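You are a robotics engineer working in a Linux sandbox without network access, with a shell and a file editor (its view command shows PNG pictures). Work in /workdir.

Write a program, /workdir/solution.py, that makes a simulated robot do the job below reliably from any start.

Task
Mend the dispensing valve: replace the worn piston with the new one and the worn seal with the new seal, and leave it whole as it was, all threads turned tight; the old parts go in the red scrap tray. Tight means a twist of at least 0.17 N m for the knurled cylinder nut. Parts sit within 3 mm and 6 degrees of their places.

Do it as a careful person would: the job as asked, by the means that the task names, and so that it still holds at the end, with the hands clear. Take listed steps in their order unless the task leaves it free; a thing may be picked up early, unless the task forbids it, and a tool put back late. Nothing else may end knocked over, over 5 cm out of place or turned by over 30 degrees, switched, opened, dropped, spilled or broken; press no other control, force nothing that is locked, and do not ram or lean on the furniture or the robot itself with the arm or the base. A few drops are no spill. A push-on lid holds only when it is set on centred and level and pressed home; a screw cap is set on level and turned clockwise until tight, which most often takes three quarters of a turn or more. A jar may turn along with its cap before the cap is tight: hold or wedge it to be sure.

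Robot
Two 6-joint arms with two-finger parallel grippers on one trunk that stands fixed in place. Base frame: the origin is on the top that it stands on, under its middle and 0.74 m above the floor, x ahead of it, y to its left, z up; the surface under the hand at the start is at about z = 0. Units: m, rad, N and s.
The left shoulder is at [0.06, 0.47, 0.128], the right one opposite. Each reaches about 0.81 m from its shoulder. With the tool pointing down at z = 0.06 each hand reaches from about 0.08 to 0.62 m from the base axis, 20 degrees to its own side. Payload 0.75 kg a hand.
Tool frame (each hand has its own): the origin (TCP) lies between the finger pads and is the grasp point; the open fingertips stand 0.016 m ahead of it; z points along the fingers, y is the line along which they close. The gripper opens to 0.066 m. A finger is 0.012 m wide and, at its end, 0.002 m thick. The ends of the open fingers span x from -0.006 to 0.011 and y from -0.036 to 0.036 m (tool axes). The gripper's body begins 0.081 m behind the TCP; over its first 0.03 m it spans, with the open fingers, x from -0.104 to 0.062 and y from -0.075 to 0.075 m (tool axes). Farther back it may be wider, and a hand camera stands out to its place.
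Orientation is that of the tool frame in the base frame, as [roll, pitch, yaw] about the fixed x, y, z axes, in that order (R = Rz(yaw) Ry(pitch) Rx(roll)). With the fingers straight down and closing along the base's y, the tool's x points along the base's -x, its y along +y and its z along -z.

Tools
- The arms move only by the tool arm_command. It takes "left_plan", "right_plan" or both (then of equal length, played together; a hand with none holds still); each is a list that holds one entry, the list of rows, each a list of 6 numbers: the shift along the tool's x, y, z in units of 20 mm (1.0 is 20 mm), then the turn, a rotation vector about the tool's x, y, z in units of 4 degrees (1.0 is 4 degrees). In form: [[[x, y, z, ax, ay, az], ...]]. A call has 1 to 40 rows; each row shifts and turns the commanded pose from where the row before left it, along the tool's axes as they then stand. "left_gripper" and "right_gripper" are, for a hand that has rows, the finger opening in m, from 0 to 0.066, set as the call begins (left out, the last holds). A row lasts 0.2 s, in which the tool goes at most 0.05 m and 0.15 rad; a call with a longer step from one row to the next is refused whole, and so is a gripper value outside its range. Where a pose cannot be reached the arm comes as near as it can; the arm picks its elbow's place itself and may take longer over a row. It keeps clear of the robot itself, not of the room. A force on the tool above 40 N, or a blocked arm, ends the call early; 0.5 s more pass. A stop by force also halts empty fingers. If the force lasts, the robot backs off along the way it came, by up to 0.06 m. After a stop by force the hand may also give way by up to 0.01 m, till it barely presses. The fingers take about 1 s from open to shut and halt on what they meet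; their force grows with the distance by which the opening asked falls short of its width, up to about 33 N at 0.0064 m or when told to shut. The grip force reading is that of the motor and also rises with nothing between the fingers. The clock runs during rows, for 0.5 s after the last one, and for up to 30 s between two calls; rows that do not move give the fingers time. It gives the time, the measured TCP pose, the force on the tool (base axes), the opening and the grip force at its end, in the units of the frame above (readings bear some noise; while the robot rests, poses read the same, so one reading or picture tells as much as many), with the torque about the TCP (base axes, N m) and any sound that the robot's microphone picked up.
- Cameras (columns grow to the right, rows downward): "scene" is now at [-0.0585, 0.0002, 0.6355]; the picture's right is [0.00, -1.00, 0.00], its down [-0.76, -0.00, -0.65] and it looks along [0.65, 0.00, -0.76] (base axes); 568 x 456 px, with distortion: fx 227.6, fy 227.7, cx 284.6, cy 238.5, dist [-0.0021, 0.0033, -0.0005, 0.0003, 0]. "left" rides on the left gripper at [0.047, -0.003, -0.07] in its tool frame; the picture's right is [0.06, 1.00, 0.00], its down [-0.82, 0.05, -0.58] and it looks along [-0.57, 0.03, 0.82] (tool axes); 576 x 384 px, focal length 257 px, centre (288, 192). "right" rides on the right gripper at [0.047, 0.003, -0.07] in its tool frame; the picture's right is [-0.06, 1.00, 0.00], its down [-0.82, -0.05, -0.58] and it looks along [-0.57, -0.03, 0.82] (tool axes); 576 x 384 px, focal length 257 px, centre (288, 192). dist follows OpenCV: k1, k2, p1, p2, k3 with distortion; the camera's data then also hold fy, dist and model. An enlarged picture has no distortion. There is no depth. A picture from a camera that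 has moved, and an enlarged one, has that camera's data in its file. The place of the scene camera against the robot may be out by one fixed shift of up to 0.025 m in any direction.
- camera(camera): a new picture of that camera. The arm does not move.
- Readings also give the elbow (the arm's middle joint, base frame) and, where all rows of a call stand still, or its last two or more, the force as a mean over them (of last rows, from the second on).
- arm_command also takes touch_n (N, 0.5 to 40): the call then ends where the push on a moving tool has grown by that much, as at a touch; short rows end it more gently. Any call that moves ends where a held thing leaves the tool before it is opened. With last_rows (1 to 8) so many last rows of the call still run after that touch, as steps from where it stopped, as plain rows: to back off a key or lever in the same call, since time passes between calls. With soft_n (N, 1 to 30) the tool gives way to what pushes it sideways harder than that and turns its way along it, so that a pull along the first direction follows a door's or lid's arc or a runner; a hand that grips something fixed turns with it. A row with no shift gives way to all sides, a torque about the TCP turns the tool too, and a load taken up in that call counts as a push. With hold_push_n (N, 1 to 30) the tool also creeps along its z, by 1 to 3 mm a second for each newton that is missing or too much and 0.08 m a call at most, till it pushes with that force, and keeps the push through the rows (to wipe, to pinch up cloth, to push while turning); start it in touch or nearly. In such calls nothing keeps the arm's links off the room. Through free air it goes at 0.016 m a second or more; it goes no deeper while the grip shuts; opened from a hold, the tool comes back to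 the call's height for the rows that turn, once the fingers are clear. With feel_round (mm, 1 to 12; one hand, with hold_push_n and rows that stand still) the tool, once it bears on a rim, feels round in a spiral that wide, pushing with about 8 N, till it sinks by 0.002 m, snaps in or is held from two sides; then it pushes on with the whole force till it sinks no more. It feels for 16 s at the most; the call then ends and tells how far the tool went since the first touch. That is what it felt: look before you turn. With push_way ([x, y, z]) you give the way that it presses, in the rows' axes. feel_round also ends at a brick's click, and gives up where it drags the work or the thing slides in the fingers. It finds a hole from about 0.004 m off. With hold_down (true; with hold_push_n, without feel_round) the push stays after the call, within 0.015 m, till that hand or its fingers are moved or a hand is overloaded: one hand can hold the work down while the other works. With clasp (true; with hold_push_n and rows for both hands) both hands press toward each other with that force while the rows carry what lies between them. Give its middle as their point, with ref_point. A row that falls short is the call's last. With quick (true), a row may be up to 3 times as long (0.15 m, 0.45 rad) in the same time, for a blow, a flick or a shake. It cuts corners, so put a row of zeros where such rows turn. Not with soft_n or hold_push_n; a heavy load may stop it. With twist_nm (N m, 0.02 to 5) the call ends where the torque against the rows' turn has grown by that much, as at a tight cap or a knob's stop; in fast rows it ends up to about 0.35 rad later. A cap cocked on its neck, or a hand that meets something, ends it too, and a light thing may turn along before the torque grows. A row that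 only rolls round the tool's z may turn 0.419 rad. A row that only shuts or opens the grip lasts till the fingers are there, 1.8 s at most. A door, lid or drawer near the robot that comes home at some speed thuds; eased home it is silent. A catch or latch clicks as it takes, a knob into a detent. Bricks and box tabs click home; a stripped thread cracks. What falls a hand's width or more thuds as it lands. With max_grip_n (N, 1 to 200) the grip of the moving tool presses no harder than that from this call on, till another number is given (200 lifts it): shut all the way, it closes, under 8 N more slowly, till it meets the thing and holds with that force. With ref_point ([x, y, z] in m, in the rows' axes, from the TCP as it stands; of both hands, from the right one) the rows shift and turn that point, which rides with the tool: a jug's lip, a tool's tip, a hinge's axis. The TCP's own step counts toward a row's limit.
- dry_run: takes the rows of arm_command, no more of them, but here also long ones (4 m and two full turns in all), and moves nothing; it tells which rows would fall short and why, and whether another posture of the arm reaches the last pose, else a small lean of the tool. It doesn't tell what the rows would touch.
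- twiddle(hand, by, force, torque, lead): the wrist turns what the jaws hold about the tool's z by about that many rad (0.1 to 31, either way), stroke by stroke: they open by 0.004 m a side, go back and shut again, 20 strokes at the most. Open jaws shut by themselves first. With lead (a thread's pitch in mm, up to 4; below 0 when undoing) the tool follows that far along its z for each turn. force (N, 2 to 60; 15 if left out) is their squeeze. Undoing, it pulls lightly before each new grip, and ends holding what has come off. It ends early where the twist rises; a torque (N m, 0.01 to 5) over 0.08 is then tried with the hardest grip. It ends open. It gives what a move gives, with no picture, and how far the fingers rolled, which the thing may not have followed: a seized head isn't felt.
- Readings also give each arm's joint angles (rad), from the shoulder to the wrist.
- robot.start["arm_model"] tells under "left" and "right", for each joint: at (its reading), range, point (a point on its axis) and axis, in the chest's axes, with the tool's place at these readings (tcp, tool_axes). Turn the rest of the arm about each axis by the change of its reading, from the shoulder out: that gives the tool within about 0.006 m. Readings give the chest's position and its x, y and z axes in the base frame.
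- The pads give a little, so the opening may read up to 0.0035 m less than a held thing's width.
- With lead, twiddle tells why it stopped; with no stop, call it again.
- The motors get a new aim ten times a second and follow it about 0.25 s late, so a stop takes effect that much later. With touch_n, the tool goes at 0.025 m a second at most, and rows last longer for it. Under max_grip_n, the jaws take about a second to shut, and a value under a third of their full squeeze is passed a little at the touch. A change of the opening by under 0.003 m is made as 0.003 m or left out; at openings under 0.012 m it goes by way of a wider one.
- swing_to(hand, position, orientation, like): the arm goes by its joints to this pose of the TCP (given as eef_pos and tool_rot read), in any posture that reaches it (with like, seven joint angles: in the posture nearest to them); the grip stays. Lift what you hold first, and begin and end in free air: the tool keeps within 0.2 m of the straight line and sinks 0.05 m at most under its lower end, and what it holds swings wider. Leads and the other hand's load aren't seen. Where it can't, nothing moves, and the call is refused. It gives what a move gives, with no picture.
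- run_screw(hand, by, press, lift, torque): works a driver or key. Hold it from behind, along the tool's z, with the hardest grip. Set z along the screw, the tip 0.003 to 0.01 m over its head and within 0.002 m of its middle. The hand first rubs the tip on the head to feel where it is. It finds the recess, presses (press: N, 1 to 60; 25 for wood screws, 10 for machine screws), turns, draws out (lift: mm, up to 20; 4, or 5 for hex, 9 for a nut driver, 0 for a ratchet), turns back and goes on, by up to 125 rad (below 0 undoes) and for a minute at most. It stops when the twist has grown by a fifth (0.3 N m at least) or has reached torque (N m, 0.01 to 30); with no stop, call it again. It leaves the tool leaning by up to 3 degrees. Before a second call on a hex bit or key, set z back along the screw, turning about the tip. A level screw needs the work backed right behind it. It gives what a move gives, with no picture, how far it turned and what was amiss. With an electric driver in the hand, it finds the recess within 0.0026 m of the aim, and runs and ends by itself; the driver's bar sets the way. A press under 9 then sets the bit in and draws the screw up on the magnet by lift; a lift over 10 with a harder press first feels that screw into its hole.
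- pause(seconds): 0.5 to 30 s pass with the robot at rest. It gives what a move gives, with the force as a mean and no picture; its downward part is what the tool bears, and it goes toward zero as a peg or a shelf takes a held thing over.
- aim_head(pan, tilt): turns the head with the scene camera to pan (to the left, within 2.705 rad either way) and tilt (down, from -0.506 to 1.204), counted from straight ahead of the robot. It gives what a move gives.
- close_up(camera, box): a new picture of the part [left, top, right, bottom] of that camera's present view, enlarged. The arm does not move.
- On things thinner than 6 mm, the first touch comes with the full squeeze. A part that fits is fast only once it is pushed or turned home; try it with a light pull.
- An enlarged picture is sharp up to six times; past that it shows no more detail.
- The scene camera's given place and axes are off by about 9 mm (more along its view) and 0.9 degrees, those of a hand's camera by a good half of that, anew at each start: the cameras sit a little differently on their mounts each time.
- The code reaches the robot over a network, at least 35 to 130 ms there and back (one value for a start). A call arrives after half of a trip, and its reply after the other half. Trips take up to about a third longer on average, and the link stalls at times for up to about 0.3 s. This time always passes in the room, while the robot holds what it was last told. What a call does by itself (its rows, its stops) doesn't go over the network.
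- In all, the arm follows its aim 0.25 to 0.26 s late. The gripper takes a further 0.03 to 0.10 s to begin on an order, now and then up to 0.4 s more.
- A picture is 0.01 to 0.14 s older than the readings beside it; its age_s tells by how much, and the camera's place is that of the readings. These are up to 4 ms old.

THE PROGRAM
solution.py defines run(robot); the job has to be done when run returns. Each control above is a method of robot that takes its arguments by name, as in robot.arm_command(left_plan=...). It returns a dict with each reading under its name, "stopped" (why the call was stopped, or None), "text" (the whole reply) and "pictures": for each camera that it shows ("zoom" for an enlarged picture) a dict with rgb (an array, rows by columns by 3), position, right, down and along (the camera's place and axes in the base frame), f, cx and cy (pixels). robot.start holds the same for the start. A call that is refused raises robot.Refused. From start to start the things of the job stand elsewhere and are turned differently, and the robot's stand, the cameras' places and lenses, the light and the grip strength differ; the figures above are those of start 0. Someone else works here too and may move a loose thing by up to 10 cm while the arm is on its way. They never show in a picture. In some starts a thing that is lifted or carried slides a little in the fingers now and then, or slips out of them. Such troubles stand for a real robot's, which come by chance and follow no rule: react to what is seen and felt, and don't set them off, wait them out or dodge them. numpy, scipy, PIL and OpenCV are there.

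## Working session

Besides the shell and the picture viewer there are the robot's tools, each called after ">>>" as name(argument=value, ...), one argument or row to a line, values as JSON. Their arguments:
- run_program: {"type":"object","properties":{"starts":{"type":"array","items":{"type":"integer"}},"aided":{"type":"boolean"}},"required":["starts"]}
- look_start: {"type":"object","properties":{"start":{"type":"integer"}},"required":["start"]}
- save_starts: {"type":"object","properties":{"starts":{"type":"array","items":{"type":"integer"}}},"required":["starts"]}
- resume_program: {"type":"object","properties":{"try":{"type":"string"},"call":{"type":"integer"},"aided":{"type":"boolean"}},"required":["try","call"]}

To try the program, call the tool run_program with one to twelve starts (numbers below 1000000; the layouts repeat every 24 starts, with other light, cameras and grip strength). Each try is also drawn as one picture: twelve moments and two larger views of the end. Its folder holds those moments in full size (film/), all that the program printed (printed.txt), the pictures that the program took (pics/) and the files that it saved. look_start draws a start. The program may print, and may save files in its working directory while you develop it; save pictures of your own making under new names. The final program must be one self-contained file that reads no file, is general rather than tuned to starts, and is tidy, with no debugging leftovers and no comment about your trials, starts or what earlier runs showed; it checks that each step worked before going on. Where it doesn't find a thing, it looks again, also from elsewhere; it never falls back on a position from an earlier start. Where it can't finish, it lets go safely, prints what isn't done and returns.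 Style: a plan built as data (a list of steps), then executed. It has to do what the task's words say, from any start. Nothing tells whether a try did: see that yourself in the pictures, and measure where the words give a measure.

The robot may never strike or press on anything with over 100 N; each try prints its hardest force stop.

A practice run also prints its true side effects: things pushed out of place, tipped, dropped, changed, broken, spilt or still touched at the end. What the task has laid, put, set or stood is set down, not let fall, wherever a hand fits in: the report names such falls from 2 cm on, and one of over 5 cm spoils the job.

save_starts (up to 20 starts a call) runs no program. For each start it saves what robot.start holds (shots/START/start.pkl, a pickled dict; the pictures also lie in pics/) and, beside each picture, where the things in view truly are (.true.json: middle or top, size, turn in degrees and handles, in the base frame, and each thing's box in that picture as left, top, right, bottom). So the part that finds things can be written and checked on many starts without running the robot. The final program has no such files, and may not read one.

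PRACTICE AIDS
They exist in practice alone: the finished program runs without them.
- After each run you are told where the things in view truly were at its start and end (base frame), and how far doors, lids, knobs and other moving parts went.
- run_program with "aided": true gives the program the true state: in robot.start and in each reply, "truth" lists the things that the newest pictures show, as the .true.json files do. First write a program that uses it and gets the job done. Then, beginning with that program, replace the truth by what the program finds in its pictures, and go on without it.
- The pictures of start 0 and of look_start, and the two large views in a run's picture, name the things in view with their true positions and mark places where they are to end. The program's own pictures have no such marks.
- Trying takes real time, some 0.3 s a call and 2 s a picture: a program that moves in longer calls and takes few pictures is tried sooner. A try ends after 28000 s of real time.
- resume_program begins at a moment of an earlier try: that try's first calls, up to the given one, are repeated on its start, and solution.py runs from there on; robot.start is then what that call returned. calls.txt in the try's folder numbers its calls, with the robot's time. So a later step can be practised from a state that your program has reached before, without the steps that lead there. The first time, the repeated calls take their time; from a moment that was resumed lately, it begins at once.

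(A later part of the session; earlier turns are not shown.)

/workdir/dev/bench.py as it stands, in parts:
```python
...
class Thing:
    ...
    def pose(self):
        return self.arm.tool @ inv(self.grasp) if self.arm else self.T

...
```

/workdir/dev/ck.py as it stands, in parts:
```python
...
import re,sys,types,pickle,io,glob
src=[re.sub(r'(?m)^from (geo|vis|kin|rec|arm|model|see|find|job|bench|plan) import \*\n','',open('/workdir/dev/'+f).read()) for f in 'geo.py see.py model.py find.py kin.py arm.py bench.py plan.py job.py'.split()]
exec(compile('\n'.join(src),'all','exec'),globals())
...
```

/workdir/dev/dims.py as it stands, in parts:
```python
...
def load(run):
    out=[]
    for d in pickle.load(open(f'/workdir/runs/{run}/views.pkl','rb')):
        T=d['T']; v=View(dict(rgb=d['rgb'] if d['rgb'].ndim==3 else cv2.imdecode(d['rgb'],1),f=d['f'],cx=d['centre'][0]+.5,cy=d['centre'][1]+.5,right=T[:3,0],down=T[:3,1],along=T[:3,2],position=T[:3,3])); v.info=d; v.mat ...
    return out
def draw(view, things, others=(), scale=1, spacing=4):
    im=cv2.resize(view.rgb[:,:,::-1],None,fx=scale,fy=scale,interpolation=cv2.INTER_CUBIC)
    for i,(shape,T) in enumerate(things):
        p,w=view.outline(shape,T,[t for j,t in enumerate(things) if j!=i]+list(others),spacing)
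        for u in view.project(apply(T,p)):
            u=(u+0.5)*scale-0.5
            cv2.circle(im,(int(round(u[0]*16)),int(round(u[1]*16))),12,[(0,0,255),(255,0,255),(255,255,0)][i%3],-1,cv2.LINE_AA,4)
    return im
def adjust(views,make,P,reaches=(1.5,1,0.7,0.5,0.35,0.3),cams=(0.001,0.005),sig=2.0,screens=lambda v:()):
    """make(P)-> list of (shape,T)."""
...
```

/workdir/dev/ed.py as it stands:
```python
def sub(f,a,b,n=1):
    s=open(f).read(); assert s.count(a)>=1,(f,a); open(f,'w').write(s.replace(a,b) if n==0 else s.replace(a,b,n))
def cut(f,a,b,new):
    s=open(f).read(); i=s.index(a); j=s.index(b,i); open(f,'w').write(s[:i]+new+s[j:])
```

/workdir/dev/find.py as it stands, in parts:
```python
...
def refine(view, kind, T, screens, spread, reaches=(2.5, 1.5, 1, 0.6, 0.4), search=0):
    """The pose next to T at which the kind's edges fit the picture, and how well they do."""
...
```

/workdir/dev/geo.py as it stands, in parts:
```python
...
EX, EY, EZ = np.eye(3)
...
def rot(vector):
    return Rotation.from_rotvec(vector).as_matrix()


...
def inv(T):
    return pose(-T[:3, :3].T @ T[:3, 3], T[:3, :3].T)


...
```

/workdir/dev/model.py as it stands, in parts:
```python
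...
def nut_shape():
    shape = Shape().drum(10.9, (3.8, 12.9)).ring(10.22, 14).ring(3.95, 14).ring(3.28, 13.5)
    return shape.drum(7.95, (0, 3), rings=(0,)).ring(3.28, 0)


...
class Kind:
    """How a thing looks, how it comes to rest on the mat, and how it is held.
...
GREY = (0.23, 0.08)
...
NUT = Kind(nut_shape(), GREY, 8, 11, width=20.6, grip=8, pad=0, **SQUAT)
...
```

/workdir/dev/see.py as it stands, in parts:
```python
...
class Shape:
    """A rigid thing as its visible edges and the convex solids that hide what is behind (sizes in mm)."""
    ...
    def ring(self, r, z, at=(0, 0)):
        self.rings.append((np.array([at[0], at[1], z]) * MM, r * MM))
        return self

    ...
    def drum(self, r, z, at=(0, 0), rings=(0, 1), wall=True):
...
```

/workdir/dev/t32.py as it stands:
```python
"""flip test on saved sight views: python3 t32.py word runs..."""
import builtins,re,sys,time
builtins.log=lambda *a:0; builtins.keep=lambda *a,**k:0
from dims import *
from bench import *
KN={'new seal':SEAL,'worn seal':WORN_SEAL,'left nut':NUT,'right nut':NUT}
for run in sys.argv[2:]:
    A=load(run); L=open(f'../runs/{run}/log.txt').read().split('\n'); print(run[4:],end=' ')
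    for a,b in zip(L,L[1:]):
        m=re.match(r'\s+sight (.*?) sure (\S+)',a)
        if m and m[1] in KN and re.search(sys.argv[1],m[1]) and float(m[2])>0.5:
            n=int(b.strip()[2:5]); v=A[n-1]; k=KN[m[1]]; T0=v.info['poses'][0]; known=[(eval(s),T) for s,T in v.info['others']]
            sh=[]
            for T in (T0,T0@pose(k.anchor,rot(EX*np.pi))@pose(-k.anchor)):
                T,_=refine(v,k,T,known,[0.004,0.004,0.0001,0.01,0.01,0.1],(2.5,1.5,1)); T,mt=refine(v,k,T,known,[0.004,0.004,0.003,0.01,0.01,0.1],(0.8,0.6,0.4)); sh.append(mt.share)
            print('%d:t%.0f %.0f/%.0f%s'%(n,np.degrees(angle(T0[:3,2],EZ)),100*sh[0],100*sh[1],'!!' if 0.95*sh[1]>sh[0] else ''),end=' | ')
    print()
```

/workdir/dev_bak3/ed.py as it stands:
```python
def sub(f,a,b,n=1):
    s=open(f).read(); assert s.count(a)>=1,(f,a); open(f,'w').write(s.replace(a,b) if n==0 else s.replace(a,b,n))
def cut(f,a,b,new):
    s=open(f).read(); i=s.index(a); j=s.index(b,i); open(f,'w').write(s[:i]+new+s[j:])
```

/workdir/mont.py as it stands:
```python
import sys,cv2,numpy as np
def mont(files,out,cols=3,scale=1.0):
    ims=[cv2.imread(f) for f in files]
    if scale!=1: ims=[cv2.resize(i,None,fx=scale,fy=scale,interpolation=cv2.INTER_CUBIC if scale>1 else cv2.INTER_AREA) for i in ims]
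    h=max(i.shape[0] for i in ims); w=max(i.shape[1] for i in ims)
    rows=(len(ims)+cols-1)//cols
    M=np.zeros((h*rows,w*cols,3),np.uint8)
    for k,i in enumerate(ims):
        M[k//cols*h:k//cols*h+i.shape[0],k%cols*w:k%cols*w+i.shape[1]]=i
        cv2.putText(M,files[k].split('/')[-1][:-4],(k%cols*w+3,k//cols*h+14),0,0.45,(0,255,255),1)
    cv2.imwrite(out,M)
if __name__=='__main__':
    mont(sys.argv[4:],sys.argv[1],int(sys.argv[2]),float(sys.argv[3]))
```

```bash
cd /workdir/dev; cat arm.py; cat dims.py | head -30; grep -n "nut" ../runs/040_start129/log.txt | cut -c1-120 | tail -60
```

```text
from kin import *
from find import *
class Trouble(Exception):
    """Something did not go as it should."""


MOUNTS = {side: pose([0.0472, -0.0029 * s, -0.07], Rotation.from_matrix(np.c_[
    [0.0594 * s, 0.9982, 0], [-0.8167, 0.0486 * s, -0.5749], [-0.5739, 0.0348 * s, 0.8182]]).as_matrix())
    for side, s in (("left", 1), ("right", -1))}
STIFFNESS = np.array([45, 265, 260, 78, 37, 10.4])
SAG = np.array([0, -11, -4, 0, 0, 0]) * 0.001
FRICTION = np.array([3, 17, 10, 2, 5, 3]) * 0.001
HOME = np.array([0, -0.35, 1.6, 0, 1.89, 0])


class Arm:
    """One arm: where its tool truly is in the valve's frame, and moves that allow for its soft, sticky joints.

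    Errors holds the offsets of the six joints, three sags, the valve's shift and turn, and what is left over near the
    present posture. Band holds, for each joint, the middle and the half width of the lag at which it stays put.
    """

    def __init__(self, robot, side):
        self.robot, self.side, self.chain = robot, side, Chain(robot.start, side)
        self.mount, self.mat = MOUNTS[side], mat_tint(robot.start["pictures"][side])
        self.valve, self.errors, self.calibrated = np.eye(4), np.zeros(18), False
        self.doubt = np.diag(np.r_[[0.025] * 6, [0.012] * 3, 0.02, 0.02, 0.03, [0.0007] * 3, [0.003] * 3] ** 2)
        self.band = np.c_[SAG, FRICTION]
        self.band_doubt = np.array([np.diag([0.005, 0.3 * half]) ** 2 for half in FRICTION])
        self.read(robot.start)
        self.seen_at, self.command, self.in_step = self.q, None, False

    def read(self, reply):
        self.width, self.torque = reply[self.side + "_width"], reply[self.side + "_ft_torque"][2]
        self.q = self.blend(np.array(reply[self.side + "_joint angles"])[JOINTS], read_pose(reply, self.side))
        self.last = {k: reply.get(k) for k in ("clock", self.side + "_ft_force", self.side + "_ft_torque", self.side + "_gripper_force", "sound", "stopped")}  #dev
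        if reply.get("sound") or reply.get("stopped"): log("   !!", reply["text"][:300].replace("\n", " | "))  #dev

    def blend(self, q, T):
        """The joint angles that agree best with a reading of the joints and a reading of the pose."""
        here, J = self.chain.forward(q)
        weight = 1 / np.repeat([0.0001, 0.001], 3) ** 2
        return q + np.linalg.solve(J.T @ (weight[:, None] * J) + np.eye(6) / 0.001 ** 2, J.T @ (weight * gap(here, T)))

    def bent(self, q, errors):
        """The true joint angles: the read ones with their offsets and their sag under the arm's weight."""
        T, J = self.chain.forward(q)
        lever = (J[2] + 0.1 * np.cross(J[3:].T, -T[:3, 2])[:, 2]) / 0.3
        return q + errors[:6] + np.r_[0, errors[6], errors[7], errors[8], errors[8], 0] * lever

    def frame(self, errors):
        """The robot's base in the valve's frame."""
        return inv(nudged(self.valve, np.r_[errors[9:11], 0, 0, 0, errors[11]]))

    def tool_at(self, q, errors):
        return nudged(self.frame(errors) @ self.chain.forward(self.bent(q, errors))[0], errors[12:])

    @property
    def tool(self):
        return self.tool_at(self.q, self.errors)

    @property
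    def base(self):
        return self.frame(self.errors)

    @property
    def fingers(self):
        return fingers_shape(round(self.width, 4)), self.tool

    def body(self):
        """The solids of the whole arm with their poses."""
        bones = apply(self.base, self.chain.bones(self.q))
        links = [(LINK, pose(a, swing(EZ, b - a))) for a, b in zip(bones, bones[1:])]
        return [self.fingers, (HAND, self.tool), *links]

    def angles(self, goal, q=None):
        """The joint readings, next to q or in the usual posture, at which the tool truly has this pose; or None."""
        goal = inv(self.base) @ nudged(goal, -self.errors[12:])
        true = self.chain.solve(goal, self.chain.guess(goal) if q is None else self.bent(q, self.errors))
        if true is None:
            return None
        q = true - self.errors[:6]
        return q + true - self.bent(q, self.errors)

    def picture(self, at=None, radius=0.0):
        """A view from the hand camera, enlarged round a point if one is given."""
        if at is None:
            picture = self.robot.camera(camera=self.side)["pictures"][self.side]
        else:
            whole = View(self.robot.start["pictures"][self.side], self.tool @ self.mount)
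            picture = self.robot.close_up(camera=self.side, box=whole.box(at, radius))["pictures"]["zoom"]
        view = View(picture, mat=self.mat)
        self.q = self.blend(self.q, view.T @ inv(MOUNTS[self.side]))
        view.T = self.tool @ self.mount
        return view

    def learn(self, camera, information):
        """Takes in a measurement of where the hand camera is."""
        travel = np.abs(self.q - self.seen_at).max()
        kept = np.r_[np.ones(12), np.full(6, np.exp(-travel / 0.25) * 0.95)]
        fresh = np.r_[np.zeros(12), [0.0007] * 3, [0.003] * 3] ** 2 * (1 - kept ** 2)
        before, doubt = self.errors * kept, self.doubt * np.outer(kept, kept) + np.diag(fresh)
        noise = np.linalg.inv(information + np.eye(6)) * 0.7 ** 2 + np.diag(np.repeat([0.0001, 0.001], 3) ** 2)
        errors = before
        for _ in range(3):
            here = self.tool_at(self.q, errors) @ self.mount
            H = np.stack([gap(here, self.tool_at(self.q, errors + step) @ self.mount) for step in np.eye(18) * 1e-6], 1) / 1e-6
            gain = doubt @ H.T @ np.linalg.inv(H @ doubt @ H.T + noise)
            errors = before + gain @ (gap(here, camera) + H @ (errors - before))
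        self.errors, self.doubt, self.seen_at = errors, (np.eye(18) - gain @ H) @ doubt, self.q

    def find_mount(self):
        """Measures how the camera sits on the hand, from the fingers' edges at two openings."""
        sights, start = [], self.mount
        for width, radius in ((0.018, 0.024), (0.044, 0.036)):
            self.grip(width)
            view = self.picture(apply(self.tool, [0, 0, 0.004]), radius)
            view.T = start
            sights.append((view, finger_edges(self.width), lambda x: start @ inv(nudged(start, x)), ()))
        match = fit(sights, [0.005] * 3 + [0.008] * 3, np.array([3, 2, 1.2, 0.6, 0.3, 0.2]) * MM, search=0.012)
        log("  mount", self.side, "share %.2f" % match.share, match.count, match.numbers * 1000)  #dev
        if match.share > 0.6:
            self.mount = nudged(start, match.numbers)
        return match.share > 0.6

    def send(self, rows, **options):
        """Plays rows; a stop leaves the commanded pose unknown."""
        for k in range(0, len(rows), 40):
            reply = self.robot.arm_command(**{self.side + "_plan": [rows[k:k + 40]]}, **options)
            self.read(reply)
            if reply["stopped"]:
                self.in_step = False
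                raise Trouble("the %s arm was stopped: %s" % (self.side, reply["stopped"]))

    def synchronise(self):
        """Makes the commanded pose known exactly, by a swing to where the tool is."""
        q = self.q + SAG
        self.command, self.band[:, 0], self.in_step = self.chain.forward(q)[0], SAG, True
        self.band_doubt[:, 0, 0] += 0.003 ** 2
        self.read(self.robot.swing_to(hand=self.side, position=self.command[:3, 3].tolist(), like=np.insert(q, 2, 0).tolist(),
                                      orientation=Rotation.from_matrix(self.command[:3, :3]).as_euler("xyz").tolist()))

    def play(self, commands, **options):
        """Takes the commanded pose through those of these joint angles."""
        rows = []
        for q in commands:
            whole = gap(self.command, self.chain.forward(q)[0])
            parts = int(max(np.linalg.norm(whole[:3]) / 0.048, np.linalg.norm(whole[3:]) / 0.145)) + 1
            for _ in range(parts):
                after = nudged(self.command, whole / parts)
                step = inv(self.command) @ after
                rows.append(np.r_[step[:3, 3] / 0.02, np.degrees(rotvec(step)) / 4].tolist())
                self.command = after
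        self.send(rows, **options)

    def between(self, a, b, pace):
        """Joint angles on the straight way from a to b, a row's travel apart."""
        J = self.chain.forward((a + b) / 2)[1]
        parts = int(max(np.linalg.norm(J[:3] @ (b - a)) / pace, np.abs(b - a).max() / 0.13, np.linalg.norm(J[3:] @ (b - a)) / 0.13)) + 1
        return list(a + np.outer(np.arange(1, parts + 1) / parts, b - a))

    def follow(self, path, force=None, free=True):
        """Goes through joint angles, each joint led by as much as its friction takes.

        With force, the tool then presses that hard for a moment. Only a free move teaches the joints' dead bands, or
        shows that the robot has left its commanded pose elsewhere.
        """
        if not self.in_step:
            self.synchronise()
        path = np.array([self.q, *path])
        path = np.vstack([path[:-1], path[-2] + np.outer([0.7, 1], path[-1] - path[-2])])
        bias, half = self.band.T
        commands, way, mark = [], np.zeros(6), path[0]
        for before, q in zip(path, path[1:]):
            going = np.abs(q - mark) > 0.0003
            way, mark = np.where(going, np.sign(q - mark), way), np.where(going, q, mark)
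            if not commands:
                commands.append(before + bias + 0.9 * way * half)
            commands.append(q + bias + way * half)
        lead = commands[-1]
        if force is None:
            commands += [lead, lead, path[-1] + bias + 0.3 * way * half]
        else:
            extra = self.levers(np.zeros(3)).T @ force / STIFFNESS
            commands += [lead + extra * share for share in (0, 0, 0.2, 0.4, 0.6, 0.8, 1, 1, 1, 1, 0.8, 0.6, 0.4, 0.2, 0)]
        self.play(commands)
        if free and force is None:
            self.in_step = bool(np.all(np.abs(path[-1] - self.q) < 0.015 + 1.5 * half))
            if not self.in_step: log("   !! out of step", (path[-1] - self.q) * 1000, self.band[:, 0] * 1000)  #dev
            self.learn_bands(lead - self.q, way * self.in_step, path)

    def learn_bands(self, lag, way, path):
        self.band_doubt[:, 0, 0] += (0.0005 + 0.01 * min(np.abs(path[-1] - path[0])[:5].max(), 0.5)) ** 2
        self.band_doubt[:, 1, 1] += 0.0002 ** 2
        for j in np.flatnonzero(way):
            H = np.array([1, way[j]])
            turned = (self.q[j] - (path[:, j].min() if way[j] > 0 else path[:, j].max())) * way[j]
            surprise = lag[j] - H @ self.band[j]
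            if abs(surprise) < 0.03 and (turned > 0.0015 or surprise * way[j] > 0):
                gain = self.band_doubt[j] @ H / (H @ self.band_doubt[j] @ H + 0.0008 ** 2)
                self.band[j] += gain * surprise
                self.band_doubt[j] -= np.outer(gain, H @ self.band_doubt[j])

    def move(self, goal, pace=0.01, **options):
        """Goes to a pose along a straight line."""
        T, path = self.tool, [self.q]
        whole = gap(T, goal)
        parts = int(max(np.linalg.norm(whole[:3]) / pace, np.linalg.norm(whole[3:]) / min(0.13, 6 * pace))) + 1
        for k in range(1, parts + 1):
            path.append(self.angles(nudged(T, whole * k / parts), path[-1]))
            if path[-1] is None or np.abs(path[-1] - path[-2]).max() > 0.6:
                raise Trouble("the %s arm cannot reach there" % self.side)
        self.follow(path[1:], **options)
        log("    move t %.0f miss" % self.last["clock"], gap(goal, self.tool) * 1000, "w %.4f" % self.width, "F", self.last[self.side + "_ft_force"])  #dev

    def settle(self, goal, within):
        """Moves until the tool is this near to the goal, or after some tries nearly so."""
        for slack in (1, 1.25, 1.6, 2, 2.5):
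            miss = gap(self.tool, goal)
            if np.linalg.norm(miss[:3]) < within * slack and np.linalg.norm(miss[3:]) < 0.012 * slack:
                return
            self.move(goal, pace=np.clip(np.linalg.norm(miss[:3]) / 4, 0.003, 0.01))
        if np.linalg.norm(gap(self.tool, goal)[:3]) > 0.004:
            self.in_step = False
            raise Trouble("the %s hand does not settle" % self.side)

    @property
    def aim(self):
        """The joint angles of the commanded pose."""
        return self.chain.solve(self.command, self.q)

    @property
    def twist(self):
        """The torque against a clockwise turn of the upright tool, less the wrist's friction: as read, and by the lag."""
        middle, half = self.band[5]
        return (self.torque + STIFFNESS[5] * (self.q[5] + middle - self.aim[5])) / 2 - STIFFNESS[5] * half

    def levers(self, point):
        """How fast each joint moves a point of the tool."""
        T, J = self.chain.forward(self.q)
        return self.base[:3, :3] @ (J[:3] + np.cross(J[3:].T, T[:3, :3] @ point).T)

    def trim(self, point, target, within=0.0004, tries=8):
        """Pulses two joints until the shoulder alone would lower a point of the tool onto the target."""
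        boost, last = np.zeros(2), np.zeros(2)
        for attempt in range(tries + 1):
            J, miss = self.levers(point), target - apply(self.tool, point)
            flatten = np.c_[np.eye(2), -J[:2, 1] / J[2, 1]]
            J, miss = flatten @ J, flatten @ miss
            if np.linalg.norm(miss) < within or attempt == tries:
                log("    trimmed in", attempt, miss * 1000)  #dev
                return
            pair = max([[3, 4], [0, 4], [3, 2], [0, 2]], key=lambda pair: min(np.linalg.svd(J[:, pair])[1][-1], 0.1))
            turn = np.linalg.solve(J[:, pair], miss)
            turn *= np.abs(turn) * np.linalg.norm(J[:, pair], axis=0) > 0.45 * within
            boost = np.where(turn * last > 0.5 * last ** 2, boost + 0.002, 0 * boost)
            rest, pulse, last = self.aim, self.aim, turn
            rest[pair] = np.where(turn != 0, (self.q + self.band[:, 0])[pair] + turn, rest[pair])
            pulse[pair] = rest[pair] + np.sign(turn) * (self.band[pair, 1] + boost) + 0.5 * turn
            self.play([pulse, pulse, rest])

    def sink(self, point, depth):
        """Lowers a point of the tool with the shoulder alone, while friction holds the other joints."""
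        start, turn = self.aim, -depth / self.levers(point)[2, 1]
        edge = self.q[1] + self.band[1, 0] + np.sign(turn) * self.band[1, 1]
        shares = np.r_[np.linspace(0, 1, int(abs(depth) / 0.002) + 2), 1]
        self.play([np.r_[start[0], edge + share * turn, start[2:]] for share in shares])

    def grip(self, width):
        """Sets the fingers while the arm rests."""
        if not self.in_step:
            self.synchronise()
        rows = 4 + int(abs(width - self.width) > 0.04) * 2
        self.play([self.q + self.band[:, 0]] * rows, **{self.side + "_gripper": float(width)})

    def roll(self, to, pace=0.4, sink=0.0):
        """Commands the wrist to an angle, which rises anticlockwise as seen from behind, and the tool on along its z."""
        turn = to - self.aim[5]
        rows = int(abs(turn) / pace) + 1
        self.command = spun(self.command, -turn) @ pose(EZ * sink)
        self.send([[0, 0, sink / 0.02, 0, 0, 0]] * bool(sink) + [[0, 0, 0, 0, 0, -np.degrees(turn / rows) / 4]] * rows + [[0] * 6])
"""dev: fit dimensions (and per-view camera poses) to saved views."""
from model import *
import pickle
np.set_printoptions(precision=2,suppress=True,linewidth=200)
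def load(run):
    out=[]
    for d in pickle.load(open(f'/workdir/runs/{run}/views.pkl','rb')):
        T=d['T']; v=View(dict(rgb=d['rgb'] if d['rgb'].ndim==3 else cv2.imdecode(d['rgb'],1),f=d['f'],cx=d['centre'][0]+.5,cy=d['centre'][1]+.5,right=T[:3,0],down=T[:3,1],along=T[:3,2],position=T[:3,3])); v.info=d; v.mat=d.get('mat'); out.append(v)
    return out
def draw(view, things, others=(), scale=1, spacing=4):
    im=cv2.resize(view.rgb[:,:,::-1],None,fx=scale,fy=scale,interpolation=cv2.INTER_CUBIC)
    for i,(shape,T) in enumerate(things):
        p,w=view.outline(shape,T,[t for j,t in enumerate(things) if j!=i]+list(others),spacing)
        for u in view.project(apply(T,p)):
            u=(u+0.5)*scale-0.5
            cv2.circle(im,(int(round(u[0]*16)),int(round(u[1]*16))),12,[(0,0,255),(255,0,255),(255,255,0)][i%3],-1,cv2.LINE_AA,4)
    return im
def adjust(views,make,P,reaches=(1.5,1,0.7,0.5,0.35,0.3),cams=(0.001,0.005),sig=2.0,screens=lambda v:()):
    """make(P)-> list of (shape,T)."""
    names=list(P); P0=dict(P); P=dict(P); n=len(names); T0=[v.T for v in views]
    for reach in reaches:
        things=make(P); pert=[make({**P,k:P[k]+1e-3}) for k in names]
        H=np.zeros((n+6*len(views),)*2); g=np.zeros(len(H)); tot=[]
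        for iv,v in enumerate(views):
            for it,(shape,T) in enumerate(things):
                eye=apply(inv(T),v.T[:3,3]); sp=4*np.linalg.norm(eye-shape.middle)/v.f
                pts,ways=shape.samples(eye,sp); vis,_=v.outline(shape,T,[t for j,t in enumerate(things) if j!=it]+list(screens(v)),4)
                S={p.tobytes() for p in vis}; keep=np.array([p.tobytes() in S for p in pts])
                if keep.sum()<3: continue
                W=apply(T,pts[keep]); px,nr=v.normals(W,ways[keep]@T[:3,:3].T)
785:   measure right nut share 0.67 n 215 [ 0.07 -0.   -0.03 -4.22 -1.44 -0.46]
804:   sight right nut sure 0.78 [-0.81  0.54 -7.3 ]
823:   sight right nut sure 0.76 [ 0.03 -0.43 -9.79]
825:  TROUBLE the right nut is not where it was | call 525
831:   sight right nut sure 0.94 [-0.22 -1.   -0.04]
834:   measure right nut share 0.66 n 303 [  0.29   0.51   1.18 -12.62  17.41   0.06]
838:   measure right nut share 0.74 n 243 [-0.22  0.98 -0.08 -6.91 -9.14  0.08]
844:   measure right nut share 0.71 n 234 [-0.05  0.01 -0.08 -1.09  1.42 -0.  ]
849:   measure right nut share 0.76 n 315 [ 0.62 -0.44 -7.26  0.33  5.34  0.  ]
853:   measure right nut share 0.79 n 312 [ 0.48 -0.42 -2.68 -3.85  6.74 -0.  ]
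857:   measure right nut share 0.79 n 310 [ 0.51 -0.13 -1.48 -0.83  6.17  0.  ]
860:   measure right nut share 0.80 n 313 [ 0.65  0.61 -1.44 -1.22  4.95  0.  ]
864:   measure right nut share 0.79 n 309 [ 0.73 -0.43 -1.77 -1.51  5.58 -0.  ]
869:   measure right nut share 0.80 n 315 [ 0.45  0.38 -1.6  -0.69  6.85  0.  ]
873:   measure right nut share 0.79 n 312 [ 0.26  0.09 -1.52 -2.27  4.68  0.  ]
876:   measure right nut share 0.80 n 317 [ 0.4   0.16 -1.72 -2.43  6.77 -0.  ]
880:   measure right nut share 0.79 n 313 [ 0.68  0.12 -1.76 -2.14  6.54 -0.  ]
884:   measure right nut share 0.79 n 313 [ 0.29 -0.13 -1.56 -2.33  6.26 -0.  ]
888:   measure right nut share 0.78 n 312 [ 0.37 -0.24 -1.58 -2.86  6.45  0.  ]
892:   measure right nut share 0.79 n 315 [ 0.13 -0.   -1.52 -1.36  6.45 -0.  ]
895:   measure right nut share 0.79 n 315 [ 0.36  0.4  -1.51 -2.93  6.51 -0.  ]
900:   measure right nut share 0.79 n 309 [ 0.74 -0.23 -1.48 -1.68  5.85  0.  ]
905:   measure right nut share 0.78 n 315 [ 0.2  -0.03 -1.63 -2.59  5.57 -0.  ]
908:  TROUBLE the right nut does not get tight | call 895
913:   measure right nut share 0.76 n 315 [  0.33   0.05  -1.51  19.21 -15.58   0.03]
920:   measure right nut share 0.77 n 319 [ 0.5  -1.04 -0.99  1.48  4.2   0.  ]
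924:   measure right nut share 0.80 n 316 [ 0.72 -0.62 -1.24 -0.06  4.69  0.  ]
928:   measure right nut share 0.79 n 315 [ 0.51 -1.11 -1.21 -0.01  5.07 -0.  ]
932:   measure right nut share 0.79 n 318 [ 0.7  -0.83 -1.24  0.25  5.29  0.  ]
935:   measure right nut share 0.78 n 319 [ 0.47 -1.08 -1.3  -0.27  5.85 -0.  ]
939:   measure right nut share 0.78 n 315 [ 0.33 -0.94 -1.28  0.85  5.38  0.  ]
942:   measure right nut share 0.79 n 324 [-0.06 -0.83 -1.05  0.21  7.34 -0.  ]
946:   measure right nut share 0.79 n 325 [ 0.27 -1.   -1.19  0.03  6.35 -0.  ]
950:   measure right nut share 0.81 n 315 [ 0.33 -1.11 -1.24  0.46  6.15  0.  ]
954:   measure right nut share 0.79 n 322 [ 0.36 -0.79 -1.21  0.64  5.77  0.  ]
956:  TROUBLE the right nut does not get tight | call 1207
961:   measure right nut share 0.74 n 318 [  0.38  -0.28  -1.72  16.32 -14.99   0.05]
969:   measure right nut share 0.78 n 321 [-0.02 -0.81 -1.06  0.22  5.47  0.  ]
972:   measure right nut share 0.78 n 322 [-0.25 -0.73 -1.29  1.43  4.52 -0.  ]
975:   measure right nut share 0.78 n 327 [-0.3  -0.64 -1.28  1.68  5.14  0.  ]
978:   measure right nut share 0.78 n 322 [-0.44 -0.68 -1.26  0.62  5.12 -0.  ]
981:   measure right nut share 0.78 n 322 [-0.17 -0.52 -1.39  1.05  5.3   0.  ]
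984:   measure right nut share 0.78 n 319 [-0.39 -0.79 -1.11  0.62  6.36  0.  ]
988:   measure right nut share 0.78 n 325 [-0.24 -0.5  -1.18  1.28  4.59  0.  ]
991:   measure right nut share 0.80 n 335 [-0.53 -0.13 -1.17  1.11  4.78  0.  ]
995:   measure right nut share 0.79 n 322 [-0.36 -0.04 -1.06  1.27  3.81 -0.  ]
998:   measure right nut share 0.78 n 335 [-0.45 -0.23 -1.39  1.19  5.58  0.  ]
1001:  TROUBLE the right nut does not get tight | call 1516
1006:   measure right nut share 0.75 n 320 [-0.05 -0.21 -1.92 18.68 -4.8   0.02]
1013:   measure right nut share 0.79 n 322 [-0.04 -0.65 -1.43  1.15  5.75  0.  ]
1017:   measure right nut share 0.78 n 321 [ 0.56 -0.59 -1.39  1.63  5.07 -0.  ]
1021:   measure right nut share 0.79 n 315 [ 0.23 -0.54 -1.51  3.46  5.72  0.01]
1024:   measure right nut share 0.79 n 315 [ 0.26 -0.51 -1.49  1.55  5.85  0.  ]
1027:   measure right nut share 0.79 n 318 [-0.04 -0.26 -1.49  1.56  6.28  0.  ]
1030:   measure right nut share 0.79 n 321 [ 0.03 -0.35 -1.46  0.81  6.92  0.  ]
1034:   measure right nut share 0.79 n 311 [ 0.36 -0.83 -1.32  0.04  5.15  0.  ]
1037:   measure right nut share 0.81 n 316 [ 0.1  -0.52 -1.39  0.59  5.27  0.  ]
1040:   measure right nut share 0.80 n 315 [ 0.26 -0.15 -1.35  0.75  4.76  0.  ]
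1043:   measure right nut share 0.79 n 315 [ 0.44 -0.05 -1.33 -0.75  5.49  0.  ]
1045:  TROUBLE the right nut does not get tight | call 1824
```

```bash
cd /workdir; sed -n 800,848p runs/040_start129/log.txt | grep -A1 -E "sight|measure" | grep -E "sight|measure|\[d" | cut -c1-80; ls runs/040_start129/d1{59,6[0-9],7[0-2]}*
```

```text
   sight right nut sure 0.78 [-0.81  0.54 -7.3 ]
      [d163]
   sight right nut sure 0.76 [ 0.03 -0.43 -9.79]
      [d165]
   sight right nut sure 0.94 [-0.22 -1.   -0.04]
      [d167]
   measure right nut share 0.66 n 303 [  0.29   0.51   1.18 -12.62  17.41   0.06
      [d168]
   measure right nut share 0.74 n 243 [-0.22  0.98 -0.08 -6.91 -9.14  0.08]
      [d169]
   measure right nut share 0.71 n 234 [-0.05  0.01 -0.08 -1.09  1.42 -0.  ]
      [d171]
runs/040_start129/d159_sight.jpg
runs/040_start129/d160_measure.jpg
runs/040_start129/d161_measure.jpg
runs/040_start129/d162_measure.jpg
runs/040_start129/d163_sight.jpg
runs/040_start129/d164_glance.jpg
runs/040_start129/d165_sight.jpg
runs/040_start129/d166_glance.jpg
runs/040_start129/d167_sight.jpg
runs/040_start129/d168_measure.jpg
runs/040_start129/d169_measure.jpg
runs/040_start129/d170_look.jpg
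runs/040_start129/d171_measure.jpg
runs/040_start129/d172_measure.jpg
```

```bash
cd /workdir; R=runs/040_start129; python3 mont.py pics/a.png 3 0.8 $R/d159_sight.jpg $R/d160_measure.jpg $R/d161_measure.jpg $R/d167_sight.jpg $R/d168_measure.jpg $R/d169_measure.jpg
```

```text
(no output)
```

View /workdir/pics/a.png

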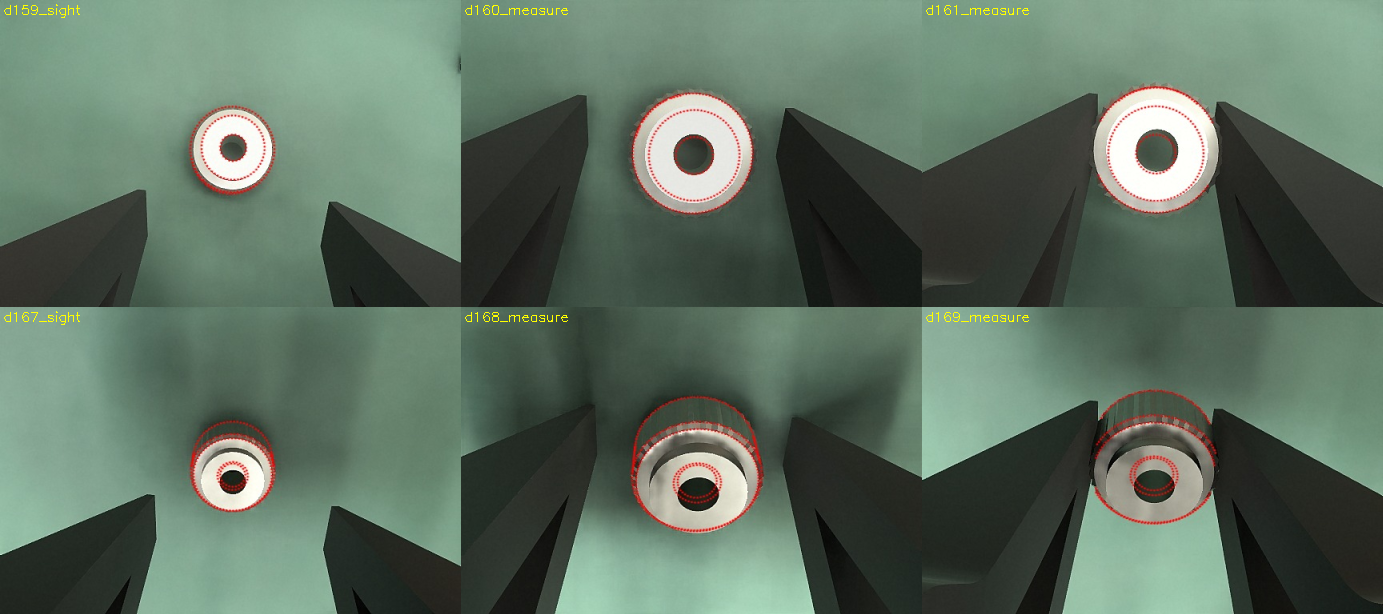

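```bash
cd /workdir/dev; sed -n 30,60p dims.py; cat > t33.py <<'E'
import builtins
builtins.log=lambda *a:0; builtins.keep=lambda *a,**k:0
from dims import *
from bench import *
A=load('040_start129')
def shape(P):
    s=Shape().drum(10.9,(P['z0'],12.9)).ring(10.22,14).ring(P['rc'],P['zc'])
    return s.drum(P['rb'],(0,P['zc']),rings=(0,1)).ring(P['rh'],0)
P=dict(z0=3.8,rc=10.2,zc=3.0,rb=8.3,rh=3.28)
views=[]
for n in (160,161,167,168,169,171):
    v=A[n-1]; T=v.info['poses'][0]; known=[(eval(s),T) for s,T in v.info['others']]
    if n>162: T=T@pose(NUT.anchor,rot(EX*np.pi))@pose(-NUT.anchor)
    k=Kind(shape(P),GREY,8,11)
    for _ in range(2): T,m=refine(v,k,T,known,[0.004,0.004,0.003,0.05,0.05,0.1])
    print(n,'%.2f'%m.share)
    v.known=[(s,inv(T)@U) for s,U in known]; v.T=inv(T)@v.T; views.append(v)
r=adjust(views,lambda P:[(shape(P),np.eye(4))],P,screens=lambda v:v.known,cams=(0.002,0.02))
print(r if not isinstance(r,dict) else {k:round(x,2) for k,x in r.items()})
P=r if isinstance(r,dict) else r[0]
ims=[draw(v,[(shape(P),np.eye(4))],v.known,2,8)[140:700,300:860] for v in views]
cv2.imwrite('../pics/a.png',np.vstack([np.hstack(ims[:3]),np.hstack(ims[3:])]))
E
python3 t33.py
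```

```text
                W=apply(T,pts[keep]); px,nr=v.normals(W,ways[keep]@T[:3,:3].T)
                scale=v.f/np.linalg.norm(W.mean(0)-v.T[:3,3]); span=max(reach*MM*scale,1.5)
                off,wt=v.edges(px,nr,span); J=np.zeros((len(px),len(H)))
                for k,th in enumerate(pert):
                    s2,T2=th[it]; p2=s2.samples(apply(inv(T2),v.T[:3,3]),sp)[0]
                    if len(p2)==len(pts): J[:,k]=np.sum((v.project(apply(T2,p2[keep]))-px)*nr,1)/1e-3
                for k in range(6): J[:,n+6*iv+k]=np.sum((v.project(W,nudged(v.T,np.eye(6)[k]*1e-6))-px)*nr,1)/1e-6
                w=wt/(1+(3*off/span)**2); H+=J.T@(w[:,None]*J); g+=J.T@(w*off); tot+=list((wt>0)&(np.abs(off)<max(.7,.25*MM*scale)))
        pr=np.r_[np.full(n,sig),np.concatenate([getattr(v,"prior",np.repeat(cams,3)) for v in views])]**-2
        x0=np.r_[[P[k]-P0[k] for k in names],np.concatenate([gap(a,v.T) for a,v in zip(T0,views)])]
        C=np.linalg.inv(H+np.diag(pr)); x=C@(g-pr*x0)
        for k,d in zip(names,x): P[k]+=d
        for iv,v in enumerate(views): v.T=nudged(v.T,x[n+6*iv:n+6*iv+6])
    print('share %.2f'%np.mean(tot),', '.join('%s %.2f(%.2f)'%(k,P[k],C[i,i]**.5) for i,k in enumerate(names)))
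    return P
160 0.78
161 0.89
167 0.63
168 0.81
169 0.78
171 0.82
share 0.86 z0 3.02(0.03), rc 10.83(0.01), zc 2.82(0.03), rb 8.54(0.01), rh 3.56(0.01)
{'z0': np.float64(3.02), 'rc': np.float64(10.83), 'zc': np.float64(2.82), 'rb': np.float64(8.54), 'rh': np.float64(3.56)}
```

View /workdir/pics/a.png

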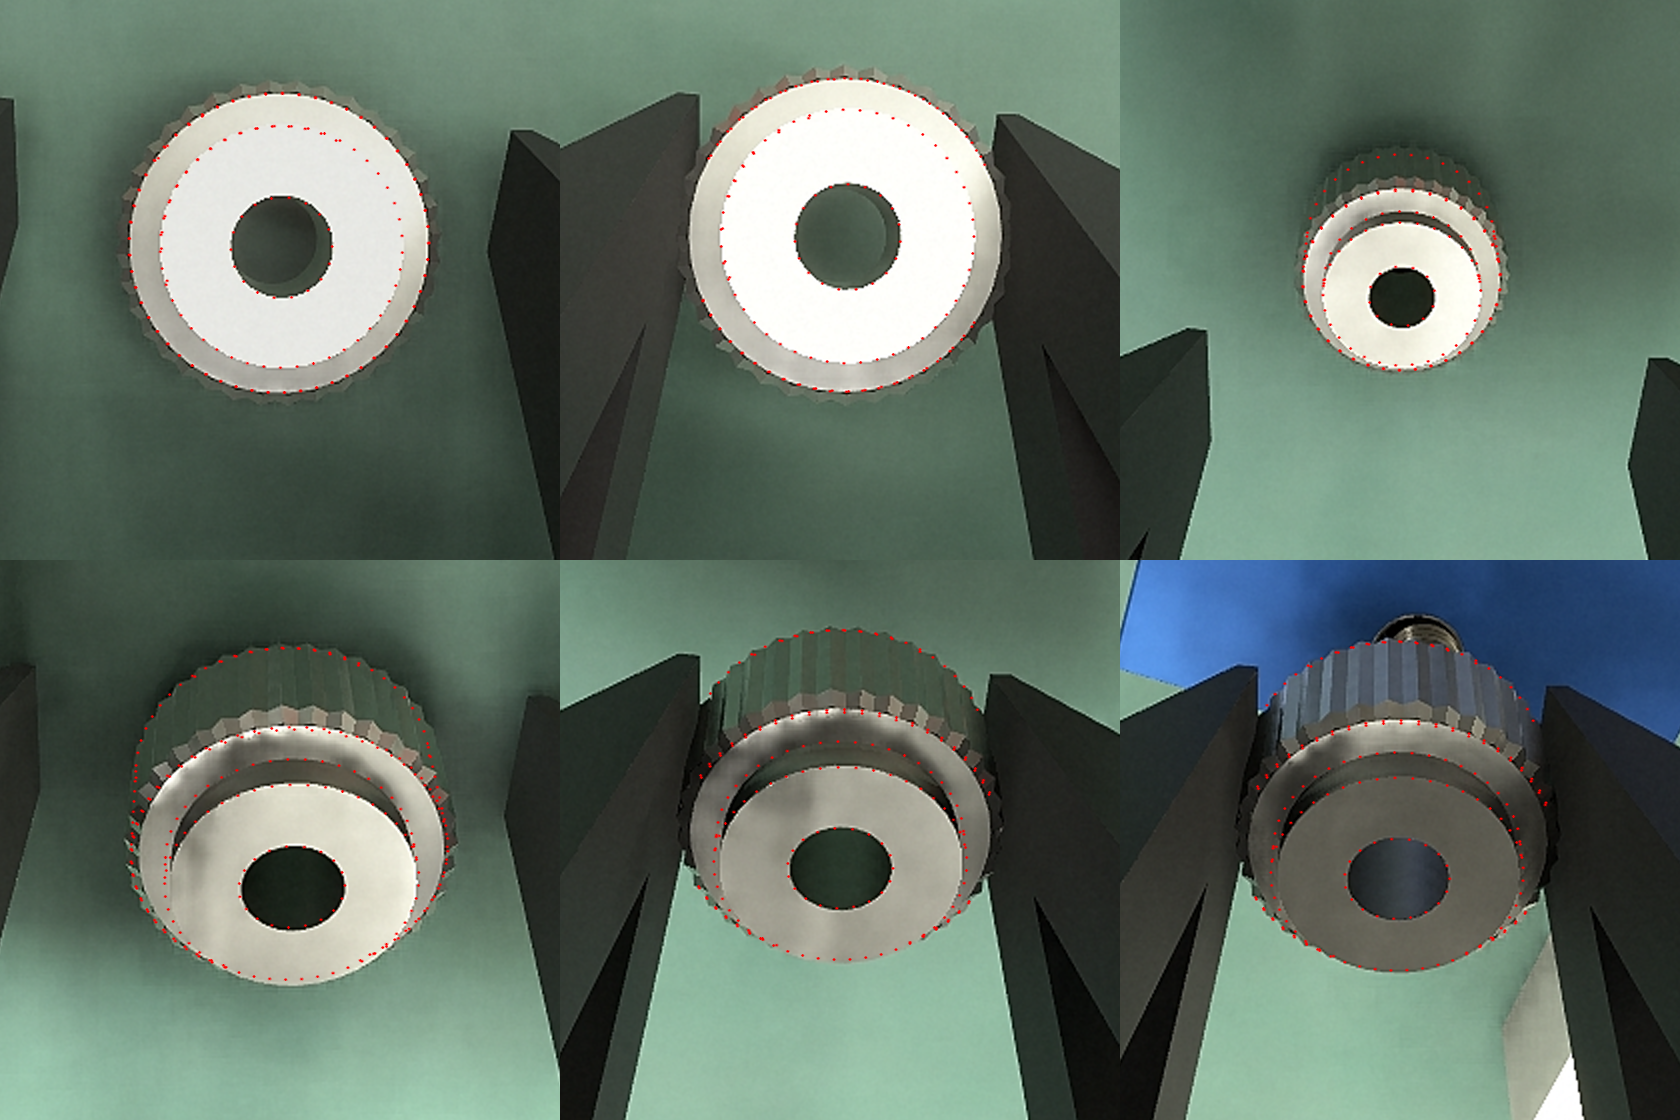

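```bash
cd /workdir/dev; python3 - <<'E'
from ed import *
sub('model.py','''    shape = Shape().drum(10.9, (3.8, 12.9)).ring(10.22, 14).ring(3.95, 14).ring(3.28, 13.5)
    return shape.drum(7.95, (0, 3), rings=(0,)).ring(3.28, 0)''','''    shape = Shape().drum(10.9, (3.8, 12.9)).ring(10.22, 14).ring(3.95, 14).ring(3.28, 13.5)
    return shape.ring(10.1, 2.7).drum(7.97, (0, 2.7)).ring(3.3, 0)''')
E
python3 t32.py nut 040_start129 040_start127 037_start107 036_start110 038_start120 2>&1 | cut -c1-400; ls ../runs | grep 038
```

```text
start129 31:t0 86/58 | 46:t0 88/59 | 144:t0 90/57 | 153:t179 66/69 | 157:t180 92/68 | 159:t180 88/79 | 163:t180 50/56!! | 165:t0 71/88!! | 167:t1 73/83!! | 
start127 
start107 30:t0 86/55 | 53:t1 86/56 | 137:t0 85/54 | 152:t0 85/57 | 
start110 35:t1 87/60 | 50:t0 84/57 | 136:t1 86/58 | 151:t1 88/63 | 
start120 47:t0 82/54 | 62:t0 84/55 | 188:t0 84/57 | 203:t1 82/53 | 211:t180 49/51 | 215:t88 82/72 | 217:t91 58/48 | 221:t0 81/56 | 223:t1 85/55 | 
038_start120
038_start121
038_start122
038_start123
038_start124
038_start125
```

```bash
cd /workdir; R=runs/040_start129; python3 mont.py pics/a.png 3 0.7 $R/d153_sight.jpg $R/d162_measure.jpg $R/d163_sight.jpg $R/d165_sight.jpg runs/038_start120/d211_sight.jpg runs/038_start120/d217_sight.jpg; sed -n 780,826p $R/log.txt | grep -v '\[d' | cut -c1-130
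```

```text
    move t 972 miss [ 0.17 -1.19  2.29 -6.97 -7.17 -1.83] w 0.0339 F [-4.0, 3.4, 15.9]
    move t 976 miss [-0.96  0.68 -3.44  9.76 10.31 -4.05] w 0.0205 F [-0.5, -2.1, -2.8]
   measure right nut share 0.68 n 143 [  1.01  -0.04  -1.93 -28.64 -90.05  -3.66]
  TROUBLE there is no room to put the right nut | call 515
   measure right nut share 0.67 n 215 [ 0.07 -0.   -0.03 -4.22 -1.44 -0.46]
   travel t 979 miss [ 0.44  1.08 -3.6   8.25  8.32 -2.45] q [ 1.5   0.    2.27 -0.54  1.08 -1.14]
    move t 982 miss [-0.45  0.17 -1.51  4.88 -2.26  3.3 ] w 0.0205 F [-1.8, -3.2, 6.7]
    move t 986 miss [-0.19 -0.53 -0.25 -0.52 -0.83 -0.95] w 0.0345 F [0.4, 0.3, -2.5]
     guess tilt 180 weight 1.30 share 0.60 n 124 colour 0.99 judged 1.00 [-81.22 120.74  -2.39]
     guess tilt 180 weight 1.10 share 0.58 n 124 colour 0.99 judged 1.00 [-81.24 120.75  -2.22]
     guess tilt 180 weight 1.00 share 0.50 n 124 colour 0.98 judged 1.00 [-81.39 120.87  -0.16]
     guess tilt 0 weight 1.00 share 0.76 n 161 colour 0.96 judged 1.00 [-81.52 120.37   3.81]
     guess tilt 90 weight 1.00 share 0.25 n 160 colour 0.76 judged 1.00 [-84.16 121.11  11.1 ]
     guess tilt 89 weight 1.00 share 0.35 n 179 colour 0.80 judged 1.00 [-85.32 121.83  12.43]
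     guess tilt 90 weight 1.00 share 0.28 n 168 colour 0.87 judged 1.00 [-82.59 121.42  11.59]
     guess tilt 90 weight 1.00 share 0.25 n 176 colour 0.79 judged 1.00 [-84.14 120.25  11.2 ]
     guess tilt 90 weight 1.00 share 0.26 n 183 colour 0.79 judged 1.00 [-84.53 122.72  12.42]
     guess tilt 89 weight 1.00 share 0.32 n 211 colour 0.81 judged 1.00 [-83.18 116.54  12.8 ]
     guess tilt 90 weight 1.00 share 0.33 n 186 colour 0.82 judged 1.00 [-85.39 119.3   10.66]
     guess tilt 90 weight 1.00 share 0.25 n 167 colour 0.85 judged 1.00 [-83.45 120.09  12.98]
     guess tilt 90 weight 1.00 share 0.21 n 184 colour 0.82 judged 1.00 [-78.5  119.05  10.89]
     guess tilt 90 weight 1.00 share 0.23 n 171 colour 0.83 judged 1.00 [-79.45 118.25  11.99]
   sight right nut sure 0.78 [-0.81  0.54 -7.3 ]
   tray amiss 0 of 3600
   travel t 994 miss [-0.04  0.91 -3.12 11.5   0.3   9.06] q [ 1.53  0.18  2.08 -0.45  1.29 -0.65]
     guess tilt 179 weight 1.30 share 0.53 n 147 colour 0.96 judged 1.00 [-80.05 120.83  -3.07]
     guess tilt 179 weight 1.10 share 0.53 n 147 colour 0.96 judged 1.00 [-80.05 120.83  -3.07]
     guess tilt 179 weight 1.00 share 0.66 n 152 colour 0.91 judged 1.00 [-81.04 120.9    2.11]
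     guess tilt 0 weight 1.00 share 0.76 n 191 colour 0.91 judged 1.00 [-81.23 120.34   3.81]
     guess tilt 90 weight 1.00 share 0.32 n 184 colour 0.78 judged 1.00 [-83.25 121.13  12.17]
     guess tilt 90 weight 1.00 share 0.38 n 178 colour 0.85 judged 1.00 [-80.93 121.33   9.53]
     guess tilt 90 weight 1.00 share 0.36 n 180 colour 0.86 judged 1.00 [-81.33 121.32   9.97]
     guess tilt 90 weight 1.00 share 0.34 n 227 colour 0.79 judged 1.00 [-83.69 117.03  12.56]
     guess tilt 90 weight 1.00 share 0.35 n 228 colour 0.77 judged 1.00 [-85.43 120.37  13.41]
     guess tilt 90 weight 1.00 share 0.33 n 191 colour 0.80 judged 1.00 [-83.17 119.19  10.83]
     guess tilt 90 weight 1.00 share 0.33 n 228 colour 0.77 judged 1.00 [-82.61 116.47  12.86]
     guess tilt 90 weight 1.00 share 0.33 n 226 colour 0.76 judged 1.00 [-85.15 121.66  12.31]
     guess tilt 89 weight 1.00 share 0.27 n 207 colour 0.78 judged 1.00 [-82.9  121.75  10.91]
     guess tilt 90 weight 1.00 share 0.27 n 225 colour 0.77 judged 1.00 [-83.74 116.69  12.39]
   sight right nut sure 0.76 [ 0.03 -0.43 -9.79]
  TROUBLE the right nut is not where it was | call 525
```

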